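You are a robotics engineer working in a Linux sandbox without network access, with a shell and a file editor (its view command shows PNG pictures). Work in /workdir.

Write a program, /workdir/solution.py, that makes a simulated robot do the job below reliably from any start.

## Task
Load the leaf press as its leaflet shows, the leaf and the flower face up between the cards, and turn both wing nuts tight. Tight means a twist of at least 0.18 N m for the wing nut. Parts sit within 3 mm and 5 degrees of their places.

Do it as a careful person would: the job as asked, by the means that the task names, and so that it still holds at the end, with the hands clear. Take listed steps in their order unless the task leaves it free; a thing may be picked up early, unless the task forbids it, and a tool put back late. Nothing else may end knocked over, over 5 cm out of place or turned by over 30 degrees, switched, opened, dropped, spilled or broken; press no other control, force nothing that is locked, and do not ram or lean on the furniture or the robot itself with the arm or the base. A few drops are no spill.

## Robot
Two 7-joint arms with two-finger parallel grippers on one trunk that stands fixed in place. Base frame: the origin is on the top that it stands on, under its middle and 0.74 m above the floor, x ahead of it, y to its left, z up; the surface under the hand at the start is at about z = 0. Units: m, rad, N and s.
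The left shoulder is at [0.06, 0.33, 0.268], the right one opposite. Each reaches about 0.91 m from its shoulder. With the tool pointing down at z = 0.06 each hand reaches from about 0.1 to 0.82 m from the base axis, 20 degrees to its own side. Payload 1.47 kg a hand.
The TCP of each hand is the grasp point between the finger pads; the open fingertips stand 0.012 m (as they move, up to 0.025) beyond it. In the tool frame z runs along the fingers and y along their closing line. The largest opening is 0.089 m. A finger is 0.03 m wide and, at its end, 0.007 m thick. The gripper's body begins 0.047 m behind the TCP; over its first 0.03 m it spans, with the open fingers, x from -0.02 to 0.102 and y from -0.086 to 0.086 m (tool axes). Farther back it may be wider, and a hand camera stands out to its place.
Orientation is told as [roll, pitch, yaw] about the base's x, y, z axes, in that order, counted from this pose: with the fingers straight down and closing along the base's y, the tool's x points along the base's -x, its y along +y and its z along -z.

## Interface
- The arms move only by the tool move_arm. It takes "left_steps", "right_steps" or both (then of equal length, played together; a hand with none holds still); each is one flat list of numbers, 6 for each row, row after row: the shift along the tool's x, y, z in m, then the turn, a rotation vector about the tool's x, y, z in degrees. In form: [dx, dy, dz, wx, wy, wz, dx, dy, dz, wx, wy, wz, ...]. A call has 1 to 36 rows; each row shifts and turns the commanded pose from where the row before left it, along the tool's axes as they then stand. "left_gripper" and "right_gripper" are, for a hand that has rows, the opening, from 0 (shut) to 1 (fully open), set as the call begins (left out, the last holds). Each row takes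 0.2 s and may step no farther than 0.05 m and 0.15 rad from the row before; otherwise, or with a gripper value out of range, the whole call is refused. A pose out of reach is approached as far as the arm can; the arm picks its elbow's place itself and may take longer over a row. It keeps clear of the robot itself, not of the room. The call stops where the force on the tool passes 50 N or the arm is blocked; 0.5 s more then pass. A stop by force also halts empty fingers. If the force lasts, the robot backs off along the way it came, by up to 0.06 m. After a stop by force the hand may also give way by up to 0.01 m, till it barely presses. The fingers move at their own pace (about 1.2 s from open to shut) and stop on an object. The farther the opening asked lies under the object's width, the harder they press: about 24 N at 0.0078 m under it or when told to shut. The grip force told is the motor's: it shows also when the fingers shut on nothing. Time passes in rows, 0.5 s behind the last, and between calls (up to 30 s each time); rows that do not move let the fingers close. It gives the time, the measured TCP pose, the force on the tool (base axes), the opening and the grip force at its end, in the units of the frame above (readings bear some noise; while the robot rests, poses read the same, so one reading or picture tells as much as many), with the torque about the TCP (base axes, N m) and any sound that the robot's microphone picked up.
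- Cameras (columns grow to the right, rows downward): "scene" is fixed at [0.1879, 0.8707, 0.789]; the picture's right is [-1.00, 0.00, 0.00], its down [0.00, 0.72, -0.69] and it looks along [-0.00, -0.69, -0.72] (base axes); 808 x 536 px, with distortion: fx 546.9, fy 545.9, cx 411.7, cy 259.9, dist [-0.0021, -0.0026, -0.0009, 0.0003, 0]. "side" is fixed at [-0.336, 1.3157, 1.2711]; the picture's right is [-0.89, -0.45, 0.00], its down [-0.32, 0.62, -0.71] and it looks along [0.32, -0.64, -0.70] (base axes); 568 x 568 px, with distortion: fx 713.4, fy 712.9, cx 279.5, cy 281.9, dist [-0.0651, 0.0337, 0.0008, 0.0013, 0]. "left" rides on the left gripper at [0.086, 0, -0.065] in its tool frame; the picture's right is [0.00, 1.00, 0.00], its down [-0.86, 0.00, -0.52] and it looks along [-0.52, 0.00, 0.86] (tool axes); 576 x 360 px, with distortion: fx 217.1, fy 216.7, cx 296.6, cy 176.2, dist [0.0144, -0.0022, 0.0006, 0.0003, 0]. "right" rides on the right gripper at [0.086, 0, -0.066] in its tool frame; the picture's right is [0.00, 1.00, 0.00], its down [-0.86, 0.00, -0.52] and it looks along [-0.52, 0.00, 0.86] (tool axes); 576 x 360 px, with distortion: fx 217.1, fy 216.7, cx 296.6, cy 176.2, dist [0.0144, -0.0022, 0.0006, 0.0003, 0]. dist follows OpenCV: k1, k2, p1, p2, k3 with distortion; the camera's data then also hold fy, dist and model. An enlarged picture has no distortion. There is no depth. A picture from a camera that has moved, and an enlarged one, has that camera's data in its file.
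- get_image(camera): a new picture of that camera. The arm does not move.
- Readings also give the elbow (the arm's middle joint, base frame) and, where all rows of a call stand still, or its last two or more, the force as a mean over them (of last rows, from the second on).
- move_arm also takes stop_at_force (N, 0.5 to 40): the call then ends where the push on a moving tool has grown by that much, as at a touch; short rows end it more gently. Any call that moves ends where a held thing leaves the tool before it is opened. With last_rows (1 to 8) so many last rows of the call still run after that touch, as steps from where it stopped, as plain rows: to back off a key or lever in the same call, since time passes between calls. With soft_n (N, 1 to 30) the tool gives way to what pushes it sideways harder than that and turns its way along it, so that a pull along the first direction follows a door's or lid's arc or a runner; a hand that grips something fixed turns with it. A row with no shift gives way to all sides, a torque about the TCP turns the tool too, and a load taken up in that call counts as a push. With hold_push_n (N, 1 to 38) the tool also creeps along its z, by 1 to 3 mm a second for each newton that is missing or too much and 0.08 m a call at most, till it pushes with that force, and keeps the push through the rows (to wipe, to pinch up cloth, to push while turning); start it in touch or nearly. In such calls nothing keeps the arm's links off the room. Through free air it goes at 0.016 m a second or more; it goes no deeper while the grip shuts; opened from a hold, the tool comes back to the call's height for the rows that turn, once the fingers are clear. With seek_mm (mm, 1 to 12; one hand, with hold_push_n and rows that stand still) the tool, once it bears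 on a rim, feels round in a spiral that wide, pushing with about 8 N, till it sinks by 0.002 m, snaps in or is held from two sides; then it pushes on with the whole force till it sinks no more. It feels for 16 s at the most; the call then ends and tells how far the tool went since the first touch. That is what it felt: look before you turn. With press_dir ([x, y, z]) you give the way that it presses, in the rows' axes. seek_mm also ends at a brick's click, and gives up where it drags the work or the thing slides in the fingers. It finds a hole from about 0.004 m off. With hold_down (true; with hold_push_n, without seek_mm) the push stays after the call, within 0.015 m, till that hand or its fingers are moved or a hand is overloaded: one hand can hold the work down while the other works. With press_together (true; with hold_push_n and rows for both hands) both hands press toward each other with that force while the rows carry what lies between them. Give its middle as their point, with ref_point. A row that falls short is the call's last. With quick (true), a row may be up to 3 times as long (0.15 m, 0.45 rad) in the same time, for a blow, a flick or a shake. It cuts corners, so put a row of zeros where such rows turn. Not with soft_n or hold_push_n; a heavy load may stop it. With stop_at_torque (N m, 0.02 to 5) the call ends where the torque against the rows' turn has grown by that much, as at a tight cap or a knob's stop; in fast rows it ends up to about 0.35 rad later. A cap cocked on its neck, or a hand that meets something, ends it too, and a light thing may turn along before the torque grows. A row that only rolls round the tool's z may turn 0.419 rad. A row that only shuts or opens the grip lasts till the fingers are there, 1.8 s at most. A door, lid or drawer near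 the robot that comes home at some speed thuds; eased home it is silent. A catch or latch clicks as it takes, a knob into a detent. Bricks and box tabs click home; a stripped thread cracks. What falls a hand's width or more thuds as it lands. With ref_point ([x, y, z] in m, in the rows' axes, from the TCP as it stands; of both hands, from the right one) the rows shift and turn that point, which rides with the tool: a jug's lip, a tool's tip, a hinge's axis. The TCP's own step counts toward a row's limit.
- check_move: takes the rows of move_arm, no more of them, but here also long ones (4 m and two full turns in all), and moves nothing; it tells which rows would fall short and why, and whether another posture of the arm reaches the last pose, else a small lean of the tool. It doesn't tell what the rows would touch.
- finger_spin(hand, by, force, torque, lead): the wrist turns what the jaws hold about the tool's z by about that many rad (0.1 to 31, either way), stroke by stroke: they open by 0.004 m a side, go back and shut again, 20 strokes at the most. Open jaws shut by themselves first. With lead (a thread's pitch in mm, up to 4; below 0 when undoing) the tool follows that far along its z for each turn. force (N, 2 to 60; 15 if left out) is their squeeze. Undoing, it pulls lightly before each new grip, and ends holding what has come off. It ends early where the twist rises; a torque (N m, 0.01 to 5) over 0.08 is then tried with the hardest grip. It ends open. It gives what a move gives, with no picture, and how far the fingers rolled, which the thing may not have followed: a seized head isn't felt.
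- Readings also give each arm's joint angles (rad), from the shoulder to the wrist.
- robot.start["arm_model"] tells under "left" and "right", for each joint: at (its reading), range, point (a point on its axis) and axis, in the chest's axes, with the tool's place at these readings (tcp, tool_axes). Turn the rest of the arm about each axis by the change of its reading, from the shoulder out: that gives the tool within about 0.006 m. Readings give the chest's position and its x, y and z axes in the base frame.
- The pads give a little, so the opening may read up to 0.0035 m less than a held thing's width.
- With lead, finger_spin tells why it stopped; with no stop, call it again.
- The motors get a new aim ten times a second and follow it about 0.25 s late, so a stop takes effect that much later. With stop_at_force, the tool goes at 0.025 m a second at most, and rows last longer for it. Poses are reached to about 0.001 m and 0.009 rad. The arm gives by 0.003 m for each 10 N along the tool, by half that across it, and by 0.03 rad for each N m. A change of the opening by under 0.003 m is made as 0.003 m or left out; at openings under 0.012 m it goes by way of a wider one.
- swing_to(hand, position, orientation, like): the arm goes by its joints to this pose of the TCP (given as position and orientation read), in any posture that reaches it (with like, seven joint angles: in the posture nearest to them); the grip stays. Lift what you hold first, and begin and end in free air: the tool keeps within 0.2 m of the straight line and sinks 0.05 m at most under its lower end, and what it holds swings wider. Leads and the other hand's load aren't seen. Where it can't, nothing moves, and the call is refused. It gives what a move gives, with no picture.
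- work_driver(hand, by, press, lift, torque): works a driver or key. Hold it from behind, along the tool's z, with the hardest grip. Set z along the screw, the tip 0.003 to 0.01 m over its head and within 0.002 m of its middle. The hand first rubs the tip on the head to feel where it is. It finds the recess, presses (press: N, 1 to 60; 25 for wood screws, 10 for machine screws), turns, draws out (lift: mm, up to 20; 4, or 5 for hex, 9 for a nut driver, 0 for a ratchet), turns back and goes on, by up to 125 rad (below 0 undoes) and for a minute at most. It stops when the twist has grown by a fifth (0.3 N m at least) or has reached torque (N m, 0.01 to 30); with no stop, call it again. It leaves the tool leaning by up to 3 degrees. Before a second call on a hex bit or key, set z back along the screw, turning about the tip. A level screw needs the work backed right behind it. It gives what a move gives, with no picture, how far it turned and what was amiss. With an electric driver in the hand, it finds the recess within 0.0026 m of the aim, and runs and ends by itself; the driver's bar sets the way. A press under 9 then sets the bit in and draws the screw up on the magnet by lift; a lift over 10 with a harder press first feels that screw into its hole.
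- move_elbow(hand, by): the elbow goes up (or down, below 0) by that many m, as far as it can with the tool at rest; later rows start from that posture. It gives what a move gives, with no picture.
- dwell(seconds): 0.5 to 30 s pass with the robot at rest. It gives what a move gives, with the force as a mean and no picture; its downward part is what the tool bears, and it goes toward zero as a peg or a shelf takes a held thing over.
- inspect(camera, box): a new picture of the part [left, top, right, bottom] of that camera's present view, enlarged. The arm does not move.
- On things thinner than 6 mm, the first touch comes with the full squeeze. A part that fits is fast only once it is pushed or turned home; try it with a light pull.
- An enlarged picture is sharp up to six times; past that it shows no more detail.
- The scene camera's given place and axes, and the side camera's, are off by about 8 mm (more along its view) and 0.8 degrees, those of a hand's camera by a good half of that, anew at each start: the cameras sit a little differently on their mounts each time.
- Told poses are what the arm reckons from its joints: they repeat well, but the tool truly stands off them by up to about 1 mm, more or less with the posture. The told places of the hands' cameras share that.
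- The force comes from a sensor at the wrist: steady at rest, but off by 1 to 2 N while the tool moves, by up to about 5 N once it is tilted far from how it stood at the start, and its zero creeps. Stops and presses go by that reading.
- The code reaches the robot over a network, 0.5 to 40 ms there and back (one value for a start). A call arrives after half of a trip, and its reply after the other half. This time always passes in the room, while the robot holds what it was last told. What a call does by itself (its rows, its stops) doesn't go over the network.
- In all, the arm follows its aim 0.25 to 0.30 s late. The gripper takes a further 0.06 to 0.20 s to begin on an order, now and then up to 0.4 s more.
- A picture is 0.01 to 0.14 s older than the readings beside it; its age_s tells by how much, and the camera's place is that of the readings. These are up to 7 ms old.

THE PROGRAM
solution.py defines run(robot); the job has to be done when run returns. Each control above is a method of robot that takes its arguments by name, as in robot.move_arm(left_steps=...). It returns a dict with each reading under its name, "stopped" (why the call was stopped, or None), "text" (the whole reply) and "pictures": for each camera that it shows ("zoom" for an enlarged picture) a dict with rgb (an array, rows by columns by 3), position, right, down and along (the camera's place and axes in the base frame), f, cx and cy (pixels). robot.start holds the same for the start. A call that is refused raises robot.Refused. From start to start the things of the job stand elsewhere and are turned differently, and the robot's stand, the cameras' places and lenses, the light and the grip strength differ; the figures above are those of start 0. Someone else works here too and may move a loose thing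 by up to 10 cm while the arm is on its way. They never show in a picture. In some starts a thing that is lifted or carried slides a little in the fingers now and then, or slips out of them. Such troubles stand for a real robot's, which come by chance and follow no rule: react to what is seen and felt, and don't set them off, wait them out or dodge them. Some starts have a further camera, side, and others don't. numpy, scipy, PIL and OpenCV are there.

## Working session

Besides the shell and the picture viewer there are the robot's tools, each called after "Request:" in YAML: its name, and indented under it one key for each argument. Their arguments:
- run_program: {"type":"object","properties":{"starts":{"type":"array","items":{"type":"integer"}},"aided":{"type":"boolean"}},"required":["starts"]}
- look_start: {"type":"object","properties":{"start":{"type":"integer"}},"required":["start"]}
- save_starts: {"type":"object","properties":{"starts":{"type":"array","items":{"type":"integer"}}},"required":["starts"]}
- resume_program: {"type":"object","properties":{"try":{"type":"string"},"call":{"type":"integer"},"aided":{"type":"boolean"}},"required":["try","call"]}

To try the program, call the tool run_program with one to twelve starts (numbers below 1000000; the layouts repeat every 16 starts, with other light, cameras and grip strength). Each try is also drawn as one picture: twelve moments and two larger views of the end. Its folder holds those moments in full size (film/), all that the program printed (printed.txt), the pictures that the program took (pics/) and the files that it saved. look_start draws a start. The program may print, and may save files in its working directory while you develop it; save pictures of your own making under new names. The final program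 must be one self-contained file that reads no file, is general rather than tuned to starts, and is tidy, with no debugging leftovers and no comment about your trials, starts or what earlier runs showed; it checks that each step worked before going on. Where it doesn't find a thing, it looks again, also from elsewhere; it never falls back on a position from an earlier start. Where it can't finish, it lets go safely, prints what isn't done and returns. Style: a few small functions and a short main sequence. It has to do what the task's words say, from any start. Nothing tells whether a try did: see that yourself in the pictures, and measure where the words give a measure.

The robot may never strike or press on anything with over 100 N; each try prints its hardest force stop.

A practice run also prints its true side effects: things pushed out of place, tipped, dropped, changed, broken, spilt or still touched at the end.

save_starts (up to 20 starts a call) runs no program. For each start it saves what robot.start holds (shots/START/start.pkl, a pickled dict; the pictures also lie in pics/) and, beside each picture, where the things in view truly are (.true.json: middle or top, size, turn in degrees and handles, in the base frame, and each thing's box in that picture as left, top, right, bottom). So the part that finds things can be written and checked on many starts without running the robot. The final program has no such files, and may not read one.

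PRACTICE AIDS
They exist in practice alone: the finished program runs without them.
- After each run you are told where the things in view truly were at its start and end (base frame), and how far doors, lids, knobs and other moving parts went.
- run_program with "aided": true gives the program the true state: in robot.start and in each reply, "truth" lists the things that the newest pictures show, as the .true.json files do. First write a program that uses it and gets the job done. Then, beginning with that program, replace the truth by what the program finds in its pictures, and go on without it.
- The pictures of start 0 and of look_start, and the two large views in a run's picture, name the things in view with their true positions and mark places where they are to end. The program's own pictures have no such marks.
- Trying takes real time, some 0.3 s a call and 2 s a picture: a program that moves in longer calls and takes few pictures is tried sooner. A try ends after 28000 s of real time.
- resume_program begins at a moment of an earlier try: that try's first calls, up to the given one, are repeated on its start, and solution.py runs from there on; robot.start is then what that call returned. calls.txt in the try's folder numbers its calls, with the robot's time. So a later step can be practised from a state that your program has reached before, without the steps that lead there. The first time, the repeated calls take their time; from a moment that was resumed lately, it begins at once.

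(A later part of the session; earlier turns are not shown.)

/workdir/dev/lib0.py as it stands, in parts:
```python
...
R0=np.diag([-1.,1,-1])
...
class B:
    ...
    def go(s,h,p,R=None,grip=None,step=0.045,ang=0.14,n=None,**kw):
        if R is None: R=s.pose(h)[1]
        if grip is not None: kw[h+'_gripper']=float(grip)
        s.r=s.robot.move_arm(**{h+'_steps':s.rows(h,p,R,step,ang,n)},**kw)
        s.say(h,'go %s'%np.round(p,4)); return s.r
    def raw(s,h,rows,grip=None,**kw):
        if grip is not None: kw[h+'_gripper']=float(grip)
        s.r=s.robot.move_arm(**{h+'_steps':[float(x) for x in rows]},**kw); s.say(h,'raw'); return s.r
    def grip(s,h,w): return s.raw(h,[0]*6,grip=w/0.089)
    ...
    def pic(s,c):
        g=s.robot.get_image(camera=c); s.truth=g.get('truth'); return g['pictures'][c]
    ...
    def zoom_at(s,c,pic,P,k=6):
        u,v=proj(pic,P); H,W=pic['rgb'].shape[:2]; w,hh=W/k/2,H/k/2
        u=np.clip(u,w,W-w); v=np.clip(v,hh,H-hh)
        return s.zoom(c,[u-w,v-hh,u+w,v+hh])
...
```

Request:
run_program:
  starts: [8]
  aided: true

```text
start 8: the program ran to its end; ended at 29 s after 31 calls; force stops 0; side effects: none; picture: runs/004_start8/film.png
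truly, at the start (base frame, m): press base middle [0.202, -0.046, 0.027], turned 47.0 degrees; corrugated card middle [0.294, 0.209, 0.016], turned 1.0 degrees; leaf blotter middle [0.296, -0.36, 0.016], turned -2.0 degrees; corrugated card middle [0.292, 0.295, 0.016], turned 1.0 degrees; flower blotter middle [0.295, 0.123, 0.016], turned 1.0 degrees; corrugated card middle [0.299, -0.274, 0.016], turned -2.0 degrees; top board middle [0.448, 0.473, 0.006], turned -179.0 degrees; wing nut middle [0.337, -0.096, 0.007], turned -25.0 degrees; wing nut middle [0.423, -0.118, 0.007], turned 31.0 degrees; short slatted rest middle [0.297, -0.317, 0.007], turned -92.0 degrees; long slatted rest middle [0.293, 0.252, 0.007], turned -89.0 degrees; leaf press leaflet middle [0.567, 0.026, 0.133], turned -93.0 degrees; root brew flagon middle [0.377, -0.475, 0.068], turned -90.0 degrees; airlock bell middle [0.252, -0.425, 0.016], turned -90.0 degrees; yellow bung middle [0.262, -0.495, 0.014], turned -90.0 degrees; yellow airlock cap middle [0.417, -0.56, 0.006], turned -90.0 degrees
truly, at the end (base frame, m): press base middle [0.202, -0.046, 0.027], turned 47.0 degrees; corrugated card middle [0.293, 0.209, 0.016], turned 1.0 degrees; leaf blotter middle [0.296, -0.36, 0.016], turned -2.0 degrees; corrugated card middle [0.292, 0.295, 0.016], turned 1.0 degrees; flower blotter middle [0.295, 0.123, 0.016], turned 1.0 degrees; corrugated card middle [0.299, -0.274, 0.016], turned -2.0 degrees; top board middle [0.448, 0.473, 0.006], turned -179.0 degrees; wing nut middle [0.337, -0.096, 0.007], turned -25.0 degrees; wing nut middle [0.423, -0.118, 0.007], turned 31.0 degrees; long slatted rest middle [0.293, 0.252, 0.007], turned -89.0 degrees; root brew flagon middle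 [0.377, -0.475, 0.068], turned -90.0 degrees; airlock bell middle [0.252, -0.425, 0.016], turned -90.0 degrees; short slatted rest middle [0.297, -0.317, 0.007], turned -92.0 degrees; yellow bung middle [0.262, -0.495, 0.014], turned -90.0 degrees; leaf press leaflet middle [0.567, 0.026, 0.133], turned -93.0 degrees; yellow airlock cap middle [0.417, -0.56, 0.006], turned -90.0 degrees
 -0.02, 0.0] w 0.0888 0.1 STOP: None []
go [ 0.423 -0.118  0.05 ] t 11.3 p [0.423, -0.1182, 0.0502] o [0.002, -0.002, -0.002] F [0.4, -0.1, 0.2] M [0.0, 0.05, 0.0] w 0.0888 0.0 STOP: None []
go [ 0.38  -0.118  0.15 ] t 12.5 p [0.379, -0.1167, 0.1491] o [-0.002, -0.002, -0.002] F [-0.3, 0.3, -0.2] M [-0.04, -0.04, 0.01] w 0.0888 0.0 STOP: None []
go [0.294 0.209 0.15 ] t 15.4 p [0.2959, 0.2081, 0.15] o [-0.002, -0.003, 0.012] F [-0.1, 0.2, 0.1] M [-0.03, -0.02, 0.0] w 0.0888 0.0 STOP: None []
go [0.294 0.209 0.05 ] t 16.6 p [0.2929, 0.2094, 0.0501] o [0.004, 0.006, 0.021] F [-0.2, 0.2, 0.1] M [-0.04, -0.01, 0.0] w 0.072 0.0 STOP: None []
go [0.294 0.209 0.021] t 18.3 p [0.2941, 0.2084, 0.0207] o [-0.005, 0.0, 0.021] F [0.0, 0.1, 0.3] M [0.0, 0.0, 0.01] w 0.072 0.0 STOP: None []
raw t 19.5 p [0.2942, 0.2086, 0.0214] o [-0.004, 0.0, 0.021] F [0.0, 0.0, 0.8] M [0.01, -0.02, -0.01] w 0.06 0.1 STOP: None []
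raw t 20.4 p [0.2945, 0.2087, 0.0219] o [-0.002, 0.0, 0.021] F [-0.2, 1.1, 2.7] M [0.09, 0.0, 0.01] w 0.0564 0.7 STOP: None []
raw t 21.7 p [0.2946, 0.2087, 0.0221] o [0.0, -0.002, 0.021] F [-0.9, 0.7, 3.9] M [0.06, 0.02, 0.0] w 0.0556 17.9 STOP: None []
go [0.294 0.209 0.1  ] t 22.6 p [0.2941, 0.2092, 0.0997] o [-0.004, 0.0, 0.012] F [-0.2, 0.3, 0.0] M [-0.05, -0.03, 0.0] w 0.0556 17.6 STOP: None []
[{'name': 'corrugated card', 'centre': [0.293, 0.209, 0.093], 'size': [0.2, 0.056, 0.004], 'yaw': 0.0, 'tilt': 0, 'foot_top_z': [0.091, 0.096]}, {'name': 'corrugated card', 'centre': [0.292, 0.295, 0.016], 'size': [0.2, 0.056, 0.004], 'yaw': 1.0, 'tilt': 0, 'foot_top_z': [0.014, 0.018]}, {'name': 'corrugated card', 'centre': [0.299, -0.274, 0.016], 'size': [0.2, 0.056, 0.004], 'yaw': -2.0, 'tilt': 0, 'foot_top_z': [0.014, 0.018]}]
go [0.294 0.209 0.022] t 26.7 p [0.294, 0.2094, 0.0222] o [-0.004, 0.002, 0.021] F [-0.1, 0.1, 0.2] M [-0.01, 0.0, 0.01] w 0.0556 18.1 STOP: stopped in row 2 (left hand): the force on the tool changed by as much as was asked; the commanded pose now lies on the row's line, as far along as the tool got ["stopped in row 2 (left hand): the force on the tool changed by as much as was asked; the commanded pose now lies on the row's line, as far along as the tool got"]
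raw t 27.9 p [0.2939, 0.2093, 0.0221] o [-0.004, 0.002, 0.021] F [-0.1, 0.1, 0.3] M [-0.01, -0.01, 0.0] w 0.0716 0.0 STOP: None []
go [0.294 0.209 0.15 ] t 29.1 p [0.2935, 0.2083, 0.1501] o [0.002, 0.0, 0.021] F [-0.1, 0.1, -0.1] M [-0.02, 0.0, -0.01] w 0.0716 0.2 STOP: None []
```

```bash
cd /workdir; cat > dev/mont.py <<'EOF'
import sys,glob,cv2,numpy as np,os
# usage: mont.py run pattern... ; writes dev/a.png
run=sys.argv[1]; cols=int(sys.argv[2]); 
d=sorted(glob.glob(f'runs/{run}*'))[-1] if run!='last' else sorted(glob.glob('runs/*'))[-1]
fs=[]
for a in sys.argv[3:]:
    if '-' in a and a.replace('-','').isdigit():
        lo,hi=map(int,a.split('-'))
        for i in range(lo,hi+1): fs+=sorted(glob.glob(f'{d}/pics/{i:03d}_*.png'))
    elif a.isdigit(): fs+=sorted(glob.glob(f'{d}/pics/{int(a):03d}_*.png'))
    else: fs+=sorted(glob.glob(f'{d}/{a}'))
W=int(os.environ.get('W',576));H=int(W*360/576)
ims=[]
for f in fs:
    im=cv2.imread(f); k=min(W/im.shape[1],H/im.shape[0]); im=cv2.resize(im,None,fx=k,fy=k,interpolation=cv2.INTER_AREA if k<1 else cv2.INTER_CUBIC)
    o=np.zeros((H,W,3),np.uint8); o[:im.shape[0],:im.shape[1]]=im[:H,:W]; cv2.putText(o,os.path.basename(f)[:-4],(4,16),0,0.5,(0,255,255),1); ims.append(o)
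while len(ims)%cols: ims.append(np.zeros((H,W,3),np.uint8))
cv2.imwrite('dev/a.png',np.vstack([np.hstack(ims[i:i+cols]) for i in range(0,len(ims),cols)]))
print(d,len(fs))
EOF
cat runs/004*/printed.txt; python3 dev/mont.py last 3 1-99
```

```text
/workdir/runs/004_start8 True
<class 'list'>
go [ 0.35 -0.4   0.3 ] t 1.8 p [0.3502, -0.4003, 0.3002] o [0.001, -0.001, -0.002] F [0.1, 0.0, -0.3] M [0.01, 0.0, 0.0] w 0.0888 0.0 STOP: None []
go [ 0.202 -0.046  0.2  ] t 4.7 p [0.2022, -0.0453, 0.2] o [0.0, 0.002, 0.82] F [-0.1, 0.2, 0.0] M [-0.03, 0.0, 0.0] w 0.0888 0.0 STOP: None []
go [ 0.202 -0.046  0.09 ] t 6.6 p [0.2022, -0.0458, 0.09] o [0.002, 0.0, 0.82] F [0.0, 0.1, 0.3] M [-0.01, 0.01, 0.01] w 0.0888 0.1 STOP: None []
go [ 0.202 -0.046  0.15 ] t 7.6 p [0.2013, -0.0461, 0.1501] o [-0.002, 0.002, 0.82] F [-0.1, 0.0, 0.0] M [0.02, -0.01, 0.0] w 0.0888 0.1 STOP: None []
go [ 0.423 -0.118  0.15 ] t 10.2 p [0.4233, -0.1181, 0.1504] o [0.005, 0.0, 0.007] F [-0.2, 0.0, 0.2] M [0.0, -0.02, 0.0] w 0.0888 0.1 STOP: None []
go [ 0.423 -0.118  0.05 ] t 11.3 p [0.423, -0.1182, 0.0502] o [0.002, -0.002, -0.002] F [0.4, -0.1, 0.2] M [0.0, 0.05, 0.0] w 0.0888 0.0 STOP: None []
go [ 0.38  -0.118  0.15 ] t 12.5 p [0.379, -0.1167, 0.1491] o [-0.002, -0.002, -0.002] F [-0.3, 0.3, -0.2] M [-0.04, -0.04, 0.01] w 0.0888 0.0 STOP: None []
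go [0.294 0.209 0.15 ] t 15.4 p [0.2959, 0.2081, 0.15] o [-0.002, -0.003, 0.012] F [-0.1, 0.2, 0.1] M [-0.03, -0.02, 0.0] w 0.0888 0.0 STOP: None []
go [0.294 0.209 0.05 ] t 16.6 p [0.2929, 0.2094, 0.0501] o [0.004, 0.006, 0.021] F [-0.2, 0.2, 0.1] M [-0.04, -0.01, 0.0] w 0.072 0.0 STOP: None []
go [0.294 0.209 0.021] t 18.3 p [0.2941, 0.2084, 0.0207] o [-0.005, 0.0, 0.021] F [0.0, 0.1, 0.3] M [0.0, 0.0, 0.01] w 0.072 0.0 STOP: None []
raw t 19.5 p [0.2942, 0.2086, 0.0214] o [-0.004, 0.0, 0.021] F [0.0, 0.0, 0.8] M [0.01, -0.02, -0.01] w 0.06 0.1 STOP: None []
raw t 20.4 p [0.2945, 0.2087, 0.0219] o [-0.002, 0.0, 0.021] F [-0.2, 1.1, 2.7] M [0.09, 0.0, 0.01] w 0.0564 0.7 STOP: None []
raw t 21.7 p [0.2946, 0.2087, 0.0221] o [0.0, -0.002, 0.021] F [-0.9, 0.7, 3.9] M [0.06, 0.02, 0.0] w 0.0556 17.9 STOP: None []
go [0.294 0.209 0.1  ] t 22.6 p [0.2941, 0.2092, 0.0997] o [-0.004, 0.0, 0.012] F [-0.2, 0.3, 0.0] M [-0.05, -0.03, 0.0] w 0.0556 17.6 STOP: None []
[{'name': 'corrugated card', 'centre': [0.293, 0.209, 0.093], 'size': [0.2, 0.056, 0.004], 'yaw': 0.0, 'tilt': 0, 'foot_top_z': [0.091, 0.096]}, {'name': 'corrugated card', 'centre': [0.292, 0.295, 0.016], 'size': [0.2, 0.056, 0.004], 'yaw': 1.0, 'tilt': 0, 'foot_top_z': [0.014, 0.018]}, {'name': 'corrugated card', 'centre': [0.299, -0.274, 0.016], 'size': [0.2, 0.056, 0.004], 'yaw': -2.0, 'tilt': 0, 'foot_top_z': [0.014, 0.018]}]
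go [0.294 0.209 0.022] t 26.7 p [0.294, 0.2094, 0.0222] o [-0.004, 0.002, 0.021] F [-0.1, 0.1, 0.2] M [-0.01, 0.0, 0.01] w 0.0556 18.1 STOP: stopped in row 2 (left hand): the force on the tool changed by as much as was asked; the commanded pose now lies on the row's line, as far along as the tool got ["stopped in row 2 (left hand): the force on the tool changed by as much as was asked; the commanded pose now lies on the row's line, as far along as the tool got"]
raw t 27.9 p [0.2939, 0.2093, 0.0221] o [-0.004, 0.002, 0.021] F [-0.1, 0.1, 0.3] M [-0.01, -0.01, 0.0] w 0.0716 0.0 STOP: None []
go [0.294 0.209 0.15 ] t 29.1 p [0.2935, 0.2083, 0.1501] o [0.002, 0.0, 0.021] F [-0.1, 0.1, -0.1] M [-0.02, 0.0, -0.01] w 0.0716 0.2 STOP: None []
runs/004_start8 14
```

View /workdir/dev/a.png

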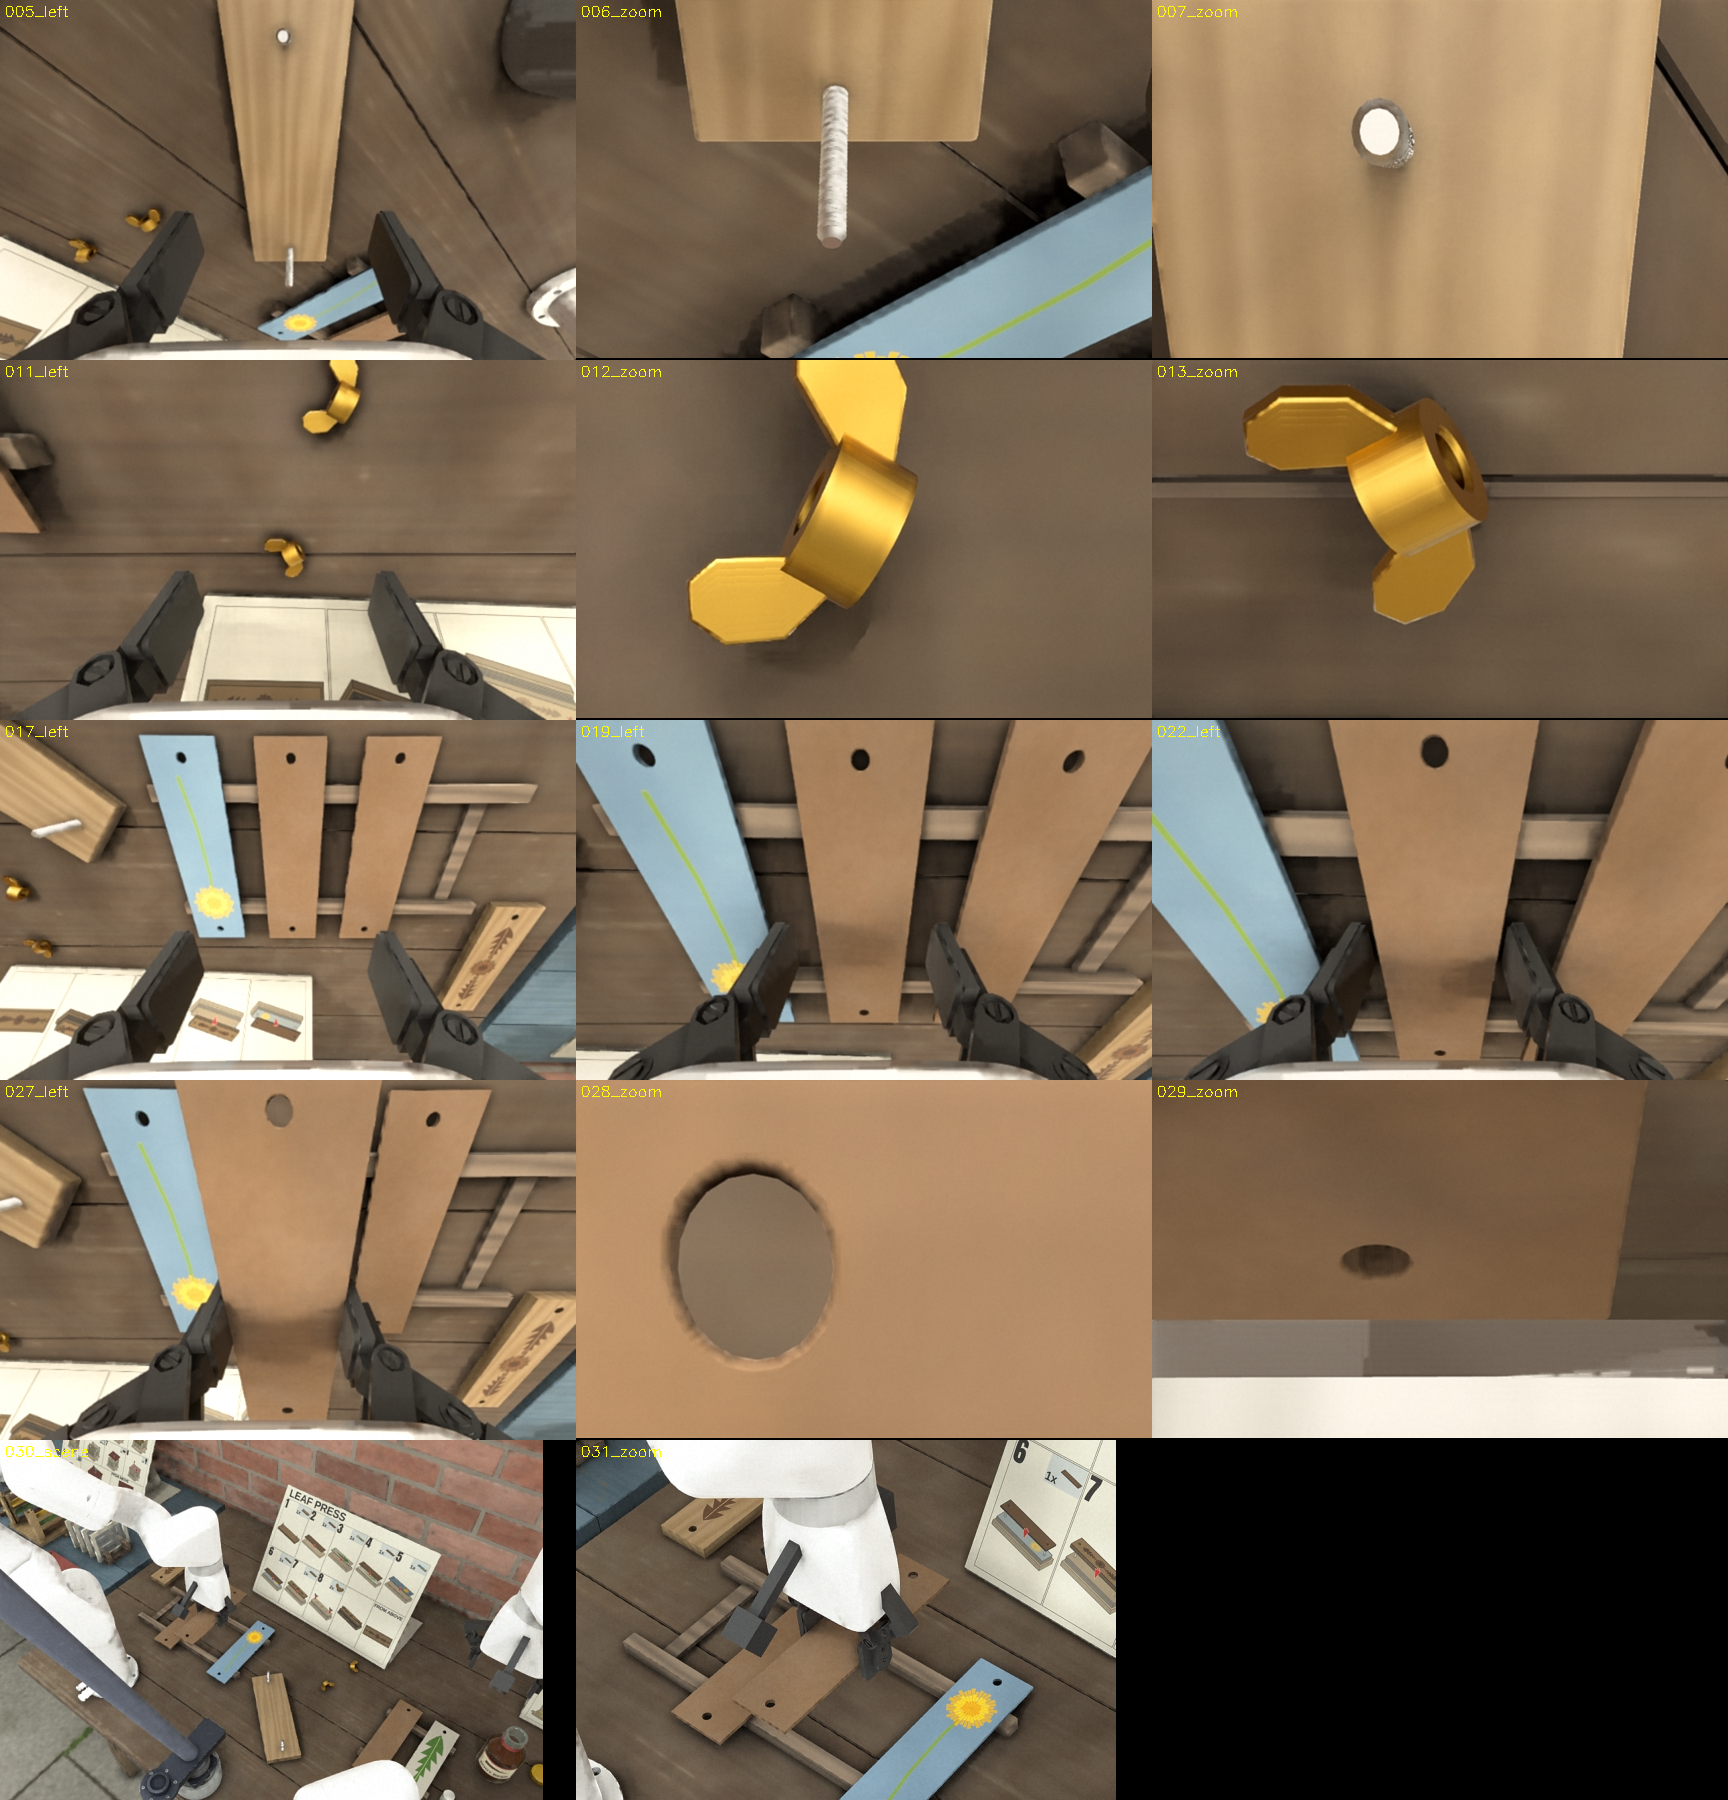

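```bash
cd /workdir; cat dev/lib0.py > solution.py; cat >> solution.py <<'EOF'
def frame(az,lean):
    # tool x (camera side) toward azimuth az; lean>0: tool z tips toward the camera side (camera up)
    a=np.array([np.cos(np.radians(az)),np.sin(np.radians(az)),0]); l=np.radians(lean)
    z=a*np.sin(l)+np.array([0,0,-np.cos(l)]); x=a*np.cos(l)+np.array([0,0,np.sin(l)])
    return np.column_stack([x,np.cross(z,x),z])
def run(robot):
    b=B(robot)
    h='right'
    b.go(h,[0.38,-0.05,0.2],R0)
    for i in range(3): b.raw(h,[0]*12)
    for i in range(4): b.raw(h,[0.0004,0,0,0,0,0])
    for i in range(4): b.raw(h,[-0.0004,0,0,0,0,0])
    for i in range(3): b.raw(h,[0,0.0004,0,0,0,0])
    for i in range(3): b.raw(h,[0,0,0,0,0,0.2])
    for i in range(3): b.raw(h,[0,0,0,0,0,-0.2])
    for i in range(3): b.raw(h,[0,0,0,0,0.2,0])
    print(robot.check_move(right_steps=[0,0,0,0,0,140]))
    print(robot.check_move(right_steps=[0,0,0,0,0,-220]))
    b.go(h,[0.36,-0.0,0.15],frame(40,0)); print(b.r['right_joint angles'])
    b.go(h,[0.37,0.02,0.08],frame(40,60),grip=0.045/0.089); print(b.r['right_joint angles'])
    b.pic(h); s=b.pic('scene'); b.zoom_at('scene',s,[0.33,0,0.1],3)
    # finger tip length: touch the table
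    b.go(h,[0.33,-0.02,0.08],frame(40,60))
    b.go(h,[0.33,-0.02,0.04],frame(40,60))
    b.grip(h,0.033)
    b.go(h,[0.33,-0.02,0.01],frame(40,60),stop_at_force=2,step=0.002)
    b.raw(h,[0]*18)
    s=b.pic('scene'); b.zoom_at('scene',s,[0.33,-0.02,0.03],6); b.zoom_at('scene',s,[0.25,-0.08,0.1],2.5)
    b.go(h,[0.33,-0.02,0.06],frame(40,60))
    b.go(h,[0.33,-0.02,0.06],frame(40,0))
    for w in (0.089,0.07,0.056,0.033,0.014,0.0):
        b.grip(h,w)
        b.go(h,[0.33,-0.02,0.032],frame(40,0))
        b.go(h,[0.33,-0.02,0.005],frame(40,0),stop_at_force=2,step=0.002)
        b.raw(h,[0]*18)
        b.go(h,[0.33,-0.02,0.04],frame(40,0))
    b.grip(h,0.033)
    b.go(h,[0.33,-0.02,0.05],frame(40,-30))
    b.go(h,[0.33,-0.02,0.015],frame(40,-30),stop_at_force=2,step=0.002)
    b.raw(h,[0]*18)
    s=b.pic('scene'); b.zoom_at('scene',s,[0.38,0.02,0.05],4)
    b.go(h,[0.33,-0.02,0.1],frame(40,0))
EOF
cat > dev/pr.sh <<'EOF'
#!/bin/bash
d=$(ls -d /workdir/runs/* | tail -1); sed -e 's/stopped in row \([0-9]*\) ([a-z ]*): the force on the tool changed by as much as was asked.*/TOUCH row \1/' -e 's/STOP: None \[\]//' $d/printed.txt | cut -c1-${C:-400}
EOF
chmod +x dev/pr.sh
```

```text
(no output)
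```

Request:
run_program:
  starts: [0]
  aided: true

```text
start 0: the program ran to its end; ended at 79 s after 78 calls; force stops 0; side effects: none; picture: runs/005_start0/film.png
truly, at the start (base frame, m): press base middle [0.216, 0.057, 0.027], turned 2.0 degrees; corrugated card middle [0.33, 0.353, 0.016], turned 20.0 degrees; leaf blotter middle [0.254, -0.208, 0.016], turned -21.0 degrees; corrugated card middle [0.3, 0.433, 0.016], turned 20.0 degrees; flower blotter middle [0.359, 0.272, 0.016], turned 20.0 degrees; corrugated card middle [0.285, -0.127, 0.016], turned -21.0 degrees; top board middle [0.176, 0.526, 0.018], turned 174.0 degrees; wing nut middle [0.423, 0.137, 0.007], turned -157.0 degrees; wing nut middle [0.378, 0.027, 0.007], turned -50.0 degrees; leaf press leaflet middle [0.608, 0.136, 0.133], turned -94.0 degrees; long slatted rest middle [0.315, 0.393, 0.007], turned -70.0 degrees; short slatted rest middle [0.269, -0.167, 0.007], turned -111.0 degrees; mesh screen middle [0.357, 0.761, 0.06], turned 0.0 degrees; mesh screen middle [0.357, 0.797, 0.06], turned 0.0 degrees
truly, at the end (base frame, m): press base middle [0.216, 0.057, 0.027], turned 2.0 degrees; corrugated card middle [0.33, 0.353, 0.016], turned 20.0 degrees; leaf blotter middle [0.254, -0.208, 0.016], turned -21.0 degrees; corrugated card middle [0.3, 0.433, 0.016], turned 20.0 degrees; flower blotter middle [0.359, 0.272, 0.016], turned 20.0 degrees; corrugated card middle [0.285, -0.127, 0.016], turned -21.0 degrees; top board middle [0.176, 0.526, 0.018], turned 174.0 degrees; wing nut middle [0.423, 0.137, 0.007], turned -157.0 degrees; wing nut middle [0.378, 0.027, 0.007], turned -50.0 degrees; short slatted rest middle [0.269, -0.167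, 0.007], turned -111.0 degrees; leaf press leaflet middle [0.608, 0.136, 0.133], turned -94.0 degrees; airlock bell middle [0.252, -0.325, 0.016], turned -90.0 degrees; long slatted rest middle [0.315, 0.393, 0.007], turned -70.0 degrees; root brew flagon middle [0.377, -0.375, 0.068], turned -90.0 degrees; yellow bung middle [0.262, -0.395, 0.014], turned -90.0 degrees; mesh screen middle [0.357, 0.761, 0.06], turned 0.0 degrees
 row 6 (right hand): the force on the tool changed by as much as was asked; the commanded pose now lies on the row's line, as far along as the tool got"]
raw t 64.2 p [0.3303, -0.0195, 0.0253] o [-0.001, -0.002, -2.445] F [0.6, 0.0, 0.3] M [-0.02, 0.07, 0.0] w 0.0139 0.0 STOP: None []
go [ 0.33 -0.02  0.04] t 64.9 p [0.3301, -0.0212, 0.0394] o [-0.001, -0.002, -2.445] F [0.6, 0.2, -0.3] M [-0.03, 0.09, -0.01] w 0.0139 0.0 STOP: None []
raw t 66.0 p [0.33, -0.0202, 0.0394] o [-0.001, -0.002, -2.445] F [0.4, 0.0, -0.1] M [0.0, 0.06, 0.0] w 0.0 19.7 STOP: None []
go [ 0.33  -0.02   0.032] t 66.8 p [0.3294, -0.0199, 0.0325] o [-0.001, -0.002, -2.444] F [0.7, 0.2, -0.5] M [-0.03, 0.11, 0.0] w 0.0 19.1 STOP: None []
go [ 0.33  -0.02   0.005] t 68.5 p [0.3301, -0.0199, 0.0244] o [-0.001, -0.002, -2.444] F [0.3, 0.1, 0.3] M [-0.01, 0.05, 0.0] w 0.0 19.5 STOP: stopped in row 6 (right hand): the force on the tool changed by as much as was asked; the commanded pose now lies on the row's line, as far along as the tool got ["stopped in row 6 (right hand): the force on the tool changed by as much as was asked; the commanded pose now lies on the row's line, as far along as the tool got"]
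raw t 69.6 p [0.3301, -0.0199, 0.0244] o [-0.001, -0.002, -2.445] F [0.4, 0.1, 0.1] M [0.01, 0.05, 0.0] w 0.0 19.8 STOP: None []
go [ 0.33 -0.02  0.04] t 70.3 p [0.3297, -0.0207, 0.0398] o [0.003, 0.005, -2.443] F [0.6, 0.2, -0.2] M [-0.02, 0.09, 0.0] w 0.0 19.7 STOP: None []
raw t 71.7 p [0.3297, -0.0206, 0.0398] o [0.003, 0.005, -2.443] F [0.7, 0.2, 0.1] M [-0.03, 0.11, 0.0] w 0.0326 0.0 STOP: None []
go [ 0.33 -0.02  0.05] t 73.1 p [0.3297, -0.0197, 0.0502] o [0.0, -0.525, -2.438] F [1.1, -0.1, 0.3] M [0.02, 0.11, -0.06] w 0.0326 0.1 STOP: None []
go [ 0.33  -0.02   0.015] t 76.2 p [0.3298, -0.0195, 0.029] o [-0.002, -0.526, -2.447] F [0.3, 0.3, 0.5] M [-0.01, 0.05, -0.03] w 0.0326 0.0 STOP: stopped in row 13 (right hand): the force on the tool changed by as much as was asked; the commanded pose now lies on the row's line, as far along as the tool got ["stopped in row 13 (right hand): the force on the tool changed by as much as was asked; the commanded pose now lies on the row's line, as far along as the tool got"]
raw t 77.3 p [0.3297, -0.0196, 0.029] o [-0.002, -0.526, -2.447] F [0.4, 0.2, 0.2] M [0.0, 0.06, -0.03] w 0.0326 0.1 STOP: None []
go [ 0.33 -0.02  0.1 ] t 78.8 p [0.3297, -0.02, 0.0996] o [0.0, 0.0, -2.44] F [0.4, -0.4, -0.2] M [0.06, 0.07, 0.0] w 0.0326 0.1 STOP: None []
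```

```bash
cd /workdir; dev/pr.sh; python3 dev/mont.py last 3 1-199
```

```text
go [ 0.38 -0.05  0.2 ] t 1.4 p [0.38, -0.0507, 0.2003] o [0.002, -0.005, -0.002] F [0.1, 0.3, 0.4] M [-0.04, 0.02, 0.01] w 0.0887 0.0 
raw t 2.3 p [0.38, -0.0506, 0.2] o [0.0, 0.0, -0.002] F [0.1, -0.1, 0.1] M [0.01, 0.03, 0.0] w 0.0887 0.1 
raw t 3.2 p [0.3801, -0.0506, 0.2] o [0.0, 0.0, -0.002] F [0.1, -0.1, 0.1] M [0.01, 0.03, 0.0] w 0.0887 0.1 
raw t 4.1 p [0.3801, -0.0506, 0.2] o [0.0, 0.0, -0.002] F [0.1, 0.0, 0.1] M [0.0, 0.03, 0.0] w 0.0887 0.0 
raw t 4.8 p [0.3792, -0.0506, 0.2001] o [0.0, 0.0, -0.002] F [0.3, 0.1, 0.0] M [-0.01, 0.05, 0.0] w 0.0887 0.0 
raw t 5.6 p [0.3792, -0.0507, 0.2001] o [0.0, 0.0, -0.002] F [0.2, 0.2, 0.0] M [-0.02, 0.04, 0.0] w 0.0887 0.1 
raw t 6.3 p [0.3792, -0.0507, 0.2] o [0.0, 0.0, -0.002] F [0.2, 0.1, -0.1] M [-0.01, 0.04, 0.0] w 0.0887 0.1 
raw t 7.0 p [0.3783, -0.0506, 0.2001] o [0.0, 0.0, -0.002] F [0.2, 0.3, 0.0] M [-0.04, 0.03, 0.0] w 0.0887 0.1 
raw t 7.7 p [0.3783, -0.0507, 0.2] o [0.0, 0.0, -0.002] F [0.3, 0.3, 0.1] M [-0.04, 0.05, 0.0] w 0.0887 0.0 
raw t 8.5 p [0.3794, -0.0507, 0.1998] o [0.0, 0.0, -0.002] F [0.2, 0.3, 0.1] M [-0.05, 0.04, 0.0] w 0.0887 0.1 
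raw t 9.2 p [0.3794, -0.0507, 0.1998] o [0.0, 0.0, -0.002] F [0.2, 0.3, 0.3] M [-0.05, 0.03, 0.0] w 0.0887 0.1 
raw t 9.9 p [0.3802, -0.0509, 0.1997] o [0.0, 0.0, -0.002] F [0.1, 0.2, 0.2] M [-0.03, 0.02, 0.0] w 0.0887 0.1 
raw t 10.6 p [0.3804, -0.0496, 0.1999] o [0.0, 0.0, -0.002] F [0.3, 0.1, 0.1] M [-0.02, 0.05, 0.0] w 0.0887 0.0 
raw t 11.3 p [0.3804, -0.0497, 0.1998] o [0.0, 0.0, -0.002] F [0.2, 0.1, 0.1] M [-0.01, 0.03, 0.0] w 0.0887 0.0 
raw t 12.1 p [0.3804, -0.0497, 0.1999] o [0.0, 0.0, -0.002] F [0.4, 0.1, 0.2] M [-0.01, 0.06, 0.0] w 0.0887 0.0 
raw t 12.8 p [0.3804, -0.0497, 0.1998] o [0.0, 0.0, -0.002] F [0.3, 0.1, 0.2] M [-0.02, 0.05, 0.0] w 0.0887 0.1 
raw t 13.5 p [0.3804, -0.0497, 0.1998] o [0.0, 0.0, -0.002] F [0.3, 0.1, 0.1] M [-0.02, 0.05, 0.0] w 0.0887 0.0 
raw t 14.2 p [0.3804, -0.0487, 0.1995] o [0.0, 0.0, -0.011] F [0.2, 0.3, 0.3] M [-0.04, 0.04, 0.0] w 0.0887 0.1 
raw t 14.9 p [0.3804, -0.0487, 0.1995] o [0.0, 0.0, -0.011] F [0.1, 0.2, 0.3] M [-0.03, 0.02, 0.0] w 0.0887 0.0 
raw t 15.7 p [0.3802, -0.0489, 0.1997] o [0.0, 0.0, -0.002] F [0.4, 0.1, 0.0] M [-0.01, 0.06, 0.0] w 0.0887 0.0 
raw t 16.4 p [0.3802, -0.0489, 0.1996] o [0.0, 0.0, -0.002] F [0.6, 0.1, 0.0] M [-0.01, 0.09, -0.01] w 0.0887 0.0 
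raw t 17.1 p [0.3802, -0.0489, 0.1996] o [0.0, 0.0, -0.002] F [0.5, 0.0, -0.1] M [0.0, 0.09, 0.0] w 0.0887 0.1 
raw t 17.8 p [0.3804, -0.049, 0.1997] o [0.0, 0.009, -0.002] F [0.3, 0.1, 0.0] M [-0.02, 0.05, 0.0] w 0.0887 0.0 
raw t 18.6 p [0.3803, -0.0489, 0.1996] o [0.0, 0.009, -0.002] F [0.4, 0.1, 0.0] M [-0.02, 0.06, 0.0] w 0.0887 0.1 
{'stopped': None, 'text': 'every row is in reach', 'every row is in reach': '', 'truth': [{'name': 'press base', 'centre': [0.216, 0.057, 0.027], 'size': [0.21, 0.072, 0.054], 'yaw': 2.0, 'tilt': 0, 'foot_top_z': [0.0, 0.054]}, {'name': 'corrugated card', 'centre': [0.33, 0.353, 0.016], 'size': [0.2, 0.056, 0.004], 'yaw': 20.0, 'tilt': 0, 'foot_top_z': [0.014, 0.018]}, {'name': 'leaf blotter', 'ce
{'stopped': None, 'text': 'right hand would fall short: row 1 (row 1: joint 7 at its end (1 is at the shoulder); short by 0.0 m and 2.199 rad; another posture of the arm reaches the last pose)', 'right hand would fall short': 'row 1 (row 1: joint 7 at its end (1 is at the shoulder); short by 0.0 m and 2.199 rad; another posture of the arm reaches the last pose)', 'truth': [{'name': 'press base', '
go [ 0.36 -0.    0.15] t 22.7 p [0.3597, -0.0001, 0.1505] o [0.0, 0.002, -2.44] F [0.3, -0.1, 0.0] M [0.01, 0.05, 0.0] w 0.0887 0.1 
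[0.325, 0.023, 0.51, 2.257, -0.014, 0.864, 0.143]
go [0.37 0.02 0.08] t 26.2 p [0.3693, 0.0201, 0.0795] o [0.007, 1.044, -2.442] F [0.3, -0.3, 0.0] M [0.06, 0.06, 0.03] w 0.0445 0.2 
[-1.286, -0.824, 2.246, 2.773, 0.03, -1.112, 0.73]
go [ 0.33 -0.02  0.08] t 28.0 p [0.3304, -0.0205, 0.0797] o [-0.007, 1.049, -2.443] F [0.6, -0.1, 0.4] M [0.02, 0.12, 0.04] w 0.0445 0.2 
go [ 0.33 -0.02  0.04] t 28.8 p [0.3293, -0.0202, 0.0397] o [-0.007, 1.049, -2.454] F [0.3, 0.0, 0.1] M [0.03, 0.08, 0.0] w 0.0445 0.0 
raw t 29.8 p [0.3292, -0.0201, 0.0397] o [-0.007, 1.049, -2.452] F [0.3, 0.2, 0.2] M [0.01, 0.08, -0.02] w 0.0323 0.1 
go [ 0.33 -0.02  0.01] t 32.2 p [0.3293, -0.0198, 0.0255] o [0.005, 1.043, -2.442] F [0.4, 0.1, 0.6] M [0.04, 0.08, 0.0] w 0.0323 0.0 STOP: TOUCH row 9
raw t 33.3 p [0.3293, -0.0198, 0.0255] o [0.005, 1.043, -2.442] F [0.4, 0.3, 0.4] M [0.05, 0.08, 0.0] w 0.0326 0.3 
go [ 0.33 -0.02  0.06] t 34.1 p [0.3305, -0.021, 0.0606] o [-0.007, 1.047, -2.443] F [0.4, 0.2, 0.1] M [0.02, 0.08, -0.01] w 0.0323 0.0 
go [ 0.33 -0.02  0.06] t 36.4 p [0.3301, -0.0192, 0.059] o [0.005, 0.003, -2.445] F [0.6, 0.0, 0.1] M [0.0, 0.09, 0.0] w 0.0323 0.0 
raw t 38.1 p [0.3302, -0.0193, 0.0593] o [0.005, 0.002, -2.445] F [0.5, 0.1, 0.1] M [-0.02, 0.08, 0.0] w 0.0887 0.0 
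go [ 0.33  -0.02   0.032] t 38.8 p [0.3302, -0.0201, 0.0318] o [-0.002, -0.002, -2.445] F [0.3, 0.4, -0.2] M [-0.05, 0.04, -0.01] w 0.0887 0.1 
go [ 0.33  -0.02   0.005] t 40.2 p [0.33, -0.0198, 0.0279] o [-0.002, -0.002, -2.445] F [0.2, 0.2, 0.3] M [0.0, 0.04, 0.0] w 0.0887 0.0 STOP: TOUCH row 4
raw t 41.3 p [0.33, -0.0198, 0.028] o [-0.002, -0.002, -2.445] F [0.2, 0.1, 0.4] M [-0.01, 0.05, 0.01] w 0.0887 0.0 
go [ 0.33 -0.02  0.04] t 42.0 p [0.3295, -0.0202, 0.0391] o [-0.002, -0.002, -2.445] F [0.3, 0.0, -0.1] M [0.0, 0.05, 0.0] w 0.0887 0.1 
raw t 43.1 p [0.3296, -0.0203, 0.0391] o [-0.002, -0.002, -2.445] F [0.3, 0.2, 0.0] M [-0.03, 0.05, 0.0] w 0.07 0.0 
go [ 0.33  -0.02   0.032] t 44.0 p [0.33, -0.0204, 0.0324] o [0.003, 0.004, -2.445] F [0.2, 0.2, -0.2] M [-0.03, 0.06, 0.0] w 0.07 0.0 
go [ 0.33  -0.02   0.005] t 46.3 p [0.3303, -0.0198, 0.0187] o [0.003, 0.004, -2.445] F [0.7, 0.3, 0.3] M [-0.03, 0.07, 0.0] w 0.07 0.2 STOP: TOUCH row 9
raw t 47.4 p [0.3302, -0.0198, 0.0187] o [0.003, 0.004, -2.445] F [0.7, 0.3, 0.5] M [-0.03, 0.06, -0.01] w 0.07 0.3 
go [ 0.33 -0.02  0.04] t 48.1 p [0.3298, -0.0211, 0.0393] o [-0.002, -0.002, -2.437] F [0.0, 0.0, -0.3] M [-0.01, 0.02, 0.0] w 0.07 0.1 
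raw t 49.2 p [0.33, -0.0208, 0.0394] o [-0.002, -0.002, -2.437] F [0.2, 0.0, -0.2] M [0.0, 0.03, 0.0] w 0.0561 0.1 
go [ 0.33  -0.02   0.032] t 50.0 p [0.3306, -0.0199, 0.0324] o [-0.002, -0.002, -2.445] F [0.2, -0.1, 0.0] M [-0.01, 0.02, 0.0] w 0.0561 0.1 
go [ 0.33  -0.02   0.005] t 52.0 p [0.3298, -0.0192, 0.0218] o [-0.002, -0.002, -2.445] F [0.2, 0.0, 0.8] M [0.01, 0.05, 0.0] w 0.0561 0.2 STOP: TOUCH row 8
raw t 53.1 p [0.3298, -0.0192, 0.0218] o [-0.002, -0.002, -2.445] F [0.4, 0.1, 0.6] M [0.0, 0.06, 0.01] w 0.0561 0.1 
go [ 0.33 -0.02  0.04] t 53.8 p [0.3298, -0.0211, 0.0402] o [0.003, 0.005, -2.446] F [0.3, 0.2, -0.2] M [-0.02, 0.06, 0.0] w 0.0561 0.1 
raw t 55.1 p [0.3298, -0.02, 0.0401] o [0.003, 0.004, -2.446] F [0.3, 0.1, -0.1] M [-0.01, 0.05, 0.0] w 0.0326 0.0 
go [ 0.33  -0.02   0.032] t 55.9 p [0.3308, -0.0203, 0.0311] o [-0.002, -0.004, -2.445] F [0.2, 0.3, 0.0] M [-0.04, 0.03, 0.0] w 0.0326 0.0 
go [ 0.33  -0.02   0.005] t 57.6 p [0.3309, -0.0199, 0.0245] o [-0.002, -0.002, -2.445] F [0.3, 0.0, 0.4] M [-0.03, 0.07, 0.0] w 0.0326 0.0 STOP: TOUCH row 6
raw t 58.7 p [0.3309, -0.0199, 0.0245] o [-0.002, -0.002, -2.445] F [0.5, 0.1, 0.3] M [-0.02, 0.05, 0.0] w 0.0326 0.0 
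go [ 0.33 -0.02  0.04] t 59.4 p [0.3292, -0.0207, 0.0404] o [-0.002, -0.002, -2.435] F [0.5, 0.5, -0.4] M [-0.07, 0.07, 0.0] w 0.0326 0.2 
raw t 60.7 p [0.3291, -0.0207, 0.0404] o [0.003, 0.005, -2.436] F [0.1, 0.8, -0.2] M [-0.12, 0.01, 0.0] w 0.0139 0.1 
go [ 0.33  -0.02   0.032] t 61.5 p [0.3305, -0.0194, 0.0316] o [-0.001, -0.002, -2.444] F [0.4, 0.0, -0.1] M [0.0, 0.06, 0.0] w 0.0139 0.0 
go [ 0.33  -0.02   0.005] t 63.1 p [0.3304, -0.0195, 0.0253] o [-0.001, -0.002, -2.445] F [0.4, 0.2, 0.5] M [-0.06, 0.08, 0.0] w 0.0139 0.1 STOP: TOUCH row 6
raw t 64.2 p [0.3303, -0.0195, 0.0253] o [-0.001, -0.002, -2.445] F [0.6, 0.0, 0.3] M [-0.02, 0.07, 0.0] w 0.0139 0.0 
go [ 0.33 -0.02  0.04] t 64.9 p [0.3301, -0.0212, 0.0394] o [-0.001, -0.002, -2.445] F [0.6, 0.2, -0.3] M [-0.03, 0.09, -0.01] w 0.0139 0.0 
raw t 66.0 p [0.33, -0.0202, 0.0394] o [-0.001, -0.002, -2.445] F [0.4, 0.0, -0.1] M [0.0, 0.06, 0.0] w 0.0 19.7 
go [ 0.33  -0.02   0.032] t 66.8 p [0.3294, -0.0199, 0.0325] o [-0.001, -0.002, -2.444] F [0.7, 0.2, -0.5] M [-0.03, 0.11, 0.0] w 0.0 19.1 
go [ 0.33  -0.02   0.005] t 68.5 p [0.3301, -0.0199, 0.0244] o [-0.001, -0.002, -2.444] F [0.3, 0.1, 0.3] M [-0.01, 0.05, 0.0] w 0.0 19.5 STOP: TOUCH row 6
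raw t 69.6 p [0.3301, -0.0199, 0.0244] o [-0.001, -0.002, -2.445] F [0.4, 0.1, 0.1] M [0.01, 0.05, 0.0] w 0.0 19.8 
go [ 0.33 -0.02  0.04] t 70.3 p [0.3297, -0.0207, 0.0398] o [0.003, 0.005, -2.443] F [0.6, 0.2, -0.2] M [-0.02, 0.09, 0.0] w 0.0 19.7 
raw t 71.7 p [0.3297, -0.0206, 0.0398] o [0.003, 0.005, -2.443] F [0.7, 0.2, 0.1] M [-0.03, 0.11, 0.0] w 0.0326 0.0 
go [ 0.33 -0.02  0.05] t 73.1 p [0.3297, -0.0197, 0.0502] o [0.0, -0.525, -2.438] F [1.1, -0.1, 0.3] M [0.02, 0.11, -0.06] w 0.0326 0.1 
go [ 0.33  -0.02   0.015] t 76.2 p [0.3298, -0.0195, 0.029] o [-0.002, -0.526, -2.447] F [0.3, 0.3, 0.5] M [-0.01, 0.05, -0.03] w 0.0326 0.0 STOP: TOUCH row 13
raw t 77.3 p [0.3297, -0.0196, 0.029] o [-0.002, -0.526, -2.447] F [0.4, 0.2, 0.2] M [0.0, 0.06, -0.03] w 0.0326 0.1 
go [ 0.33 -0.02  0.1 ] t 78.8 p [0.3297, -0.02, 0.0996] o [0.0, 0.0, -2.44] F [0.4, -0.4, -0.2] M [0.06, 0.07, 0.0] w 0.0326 0.1 
runs/005_start0 8
```

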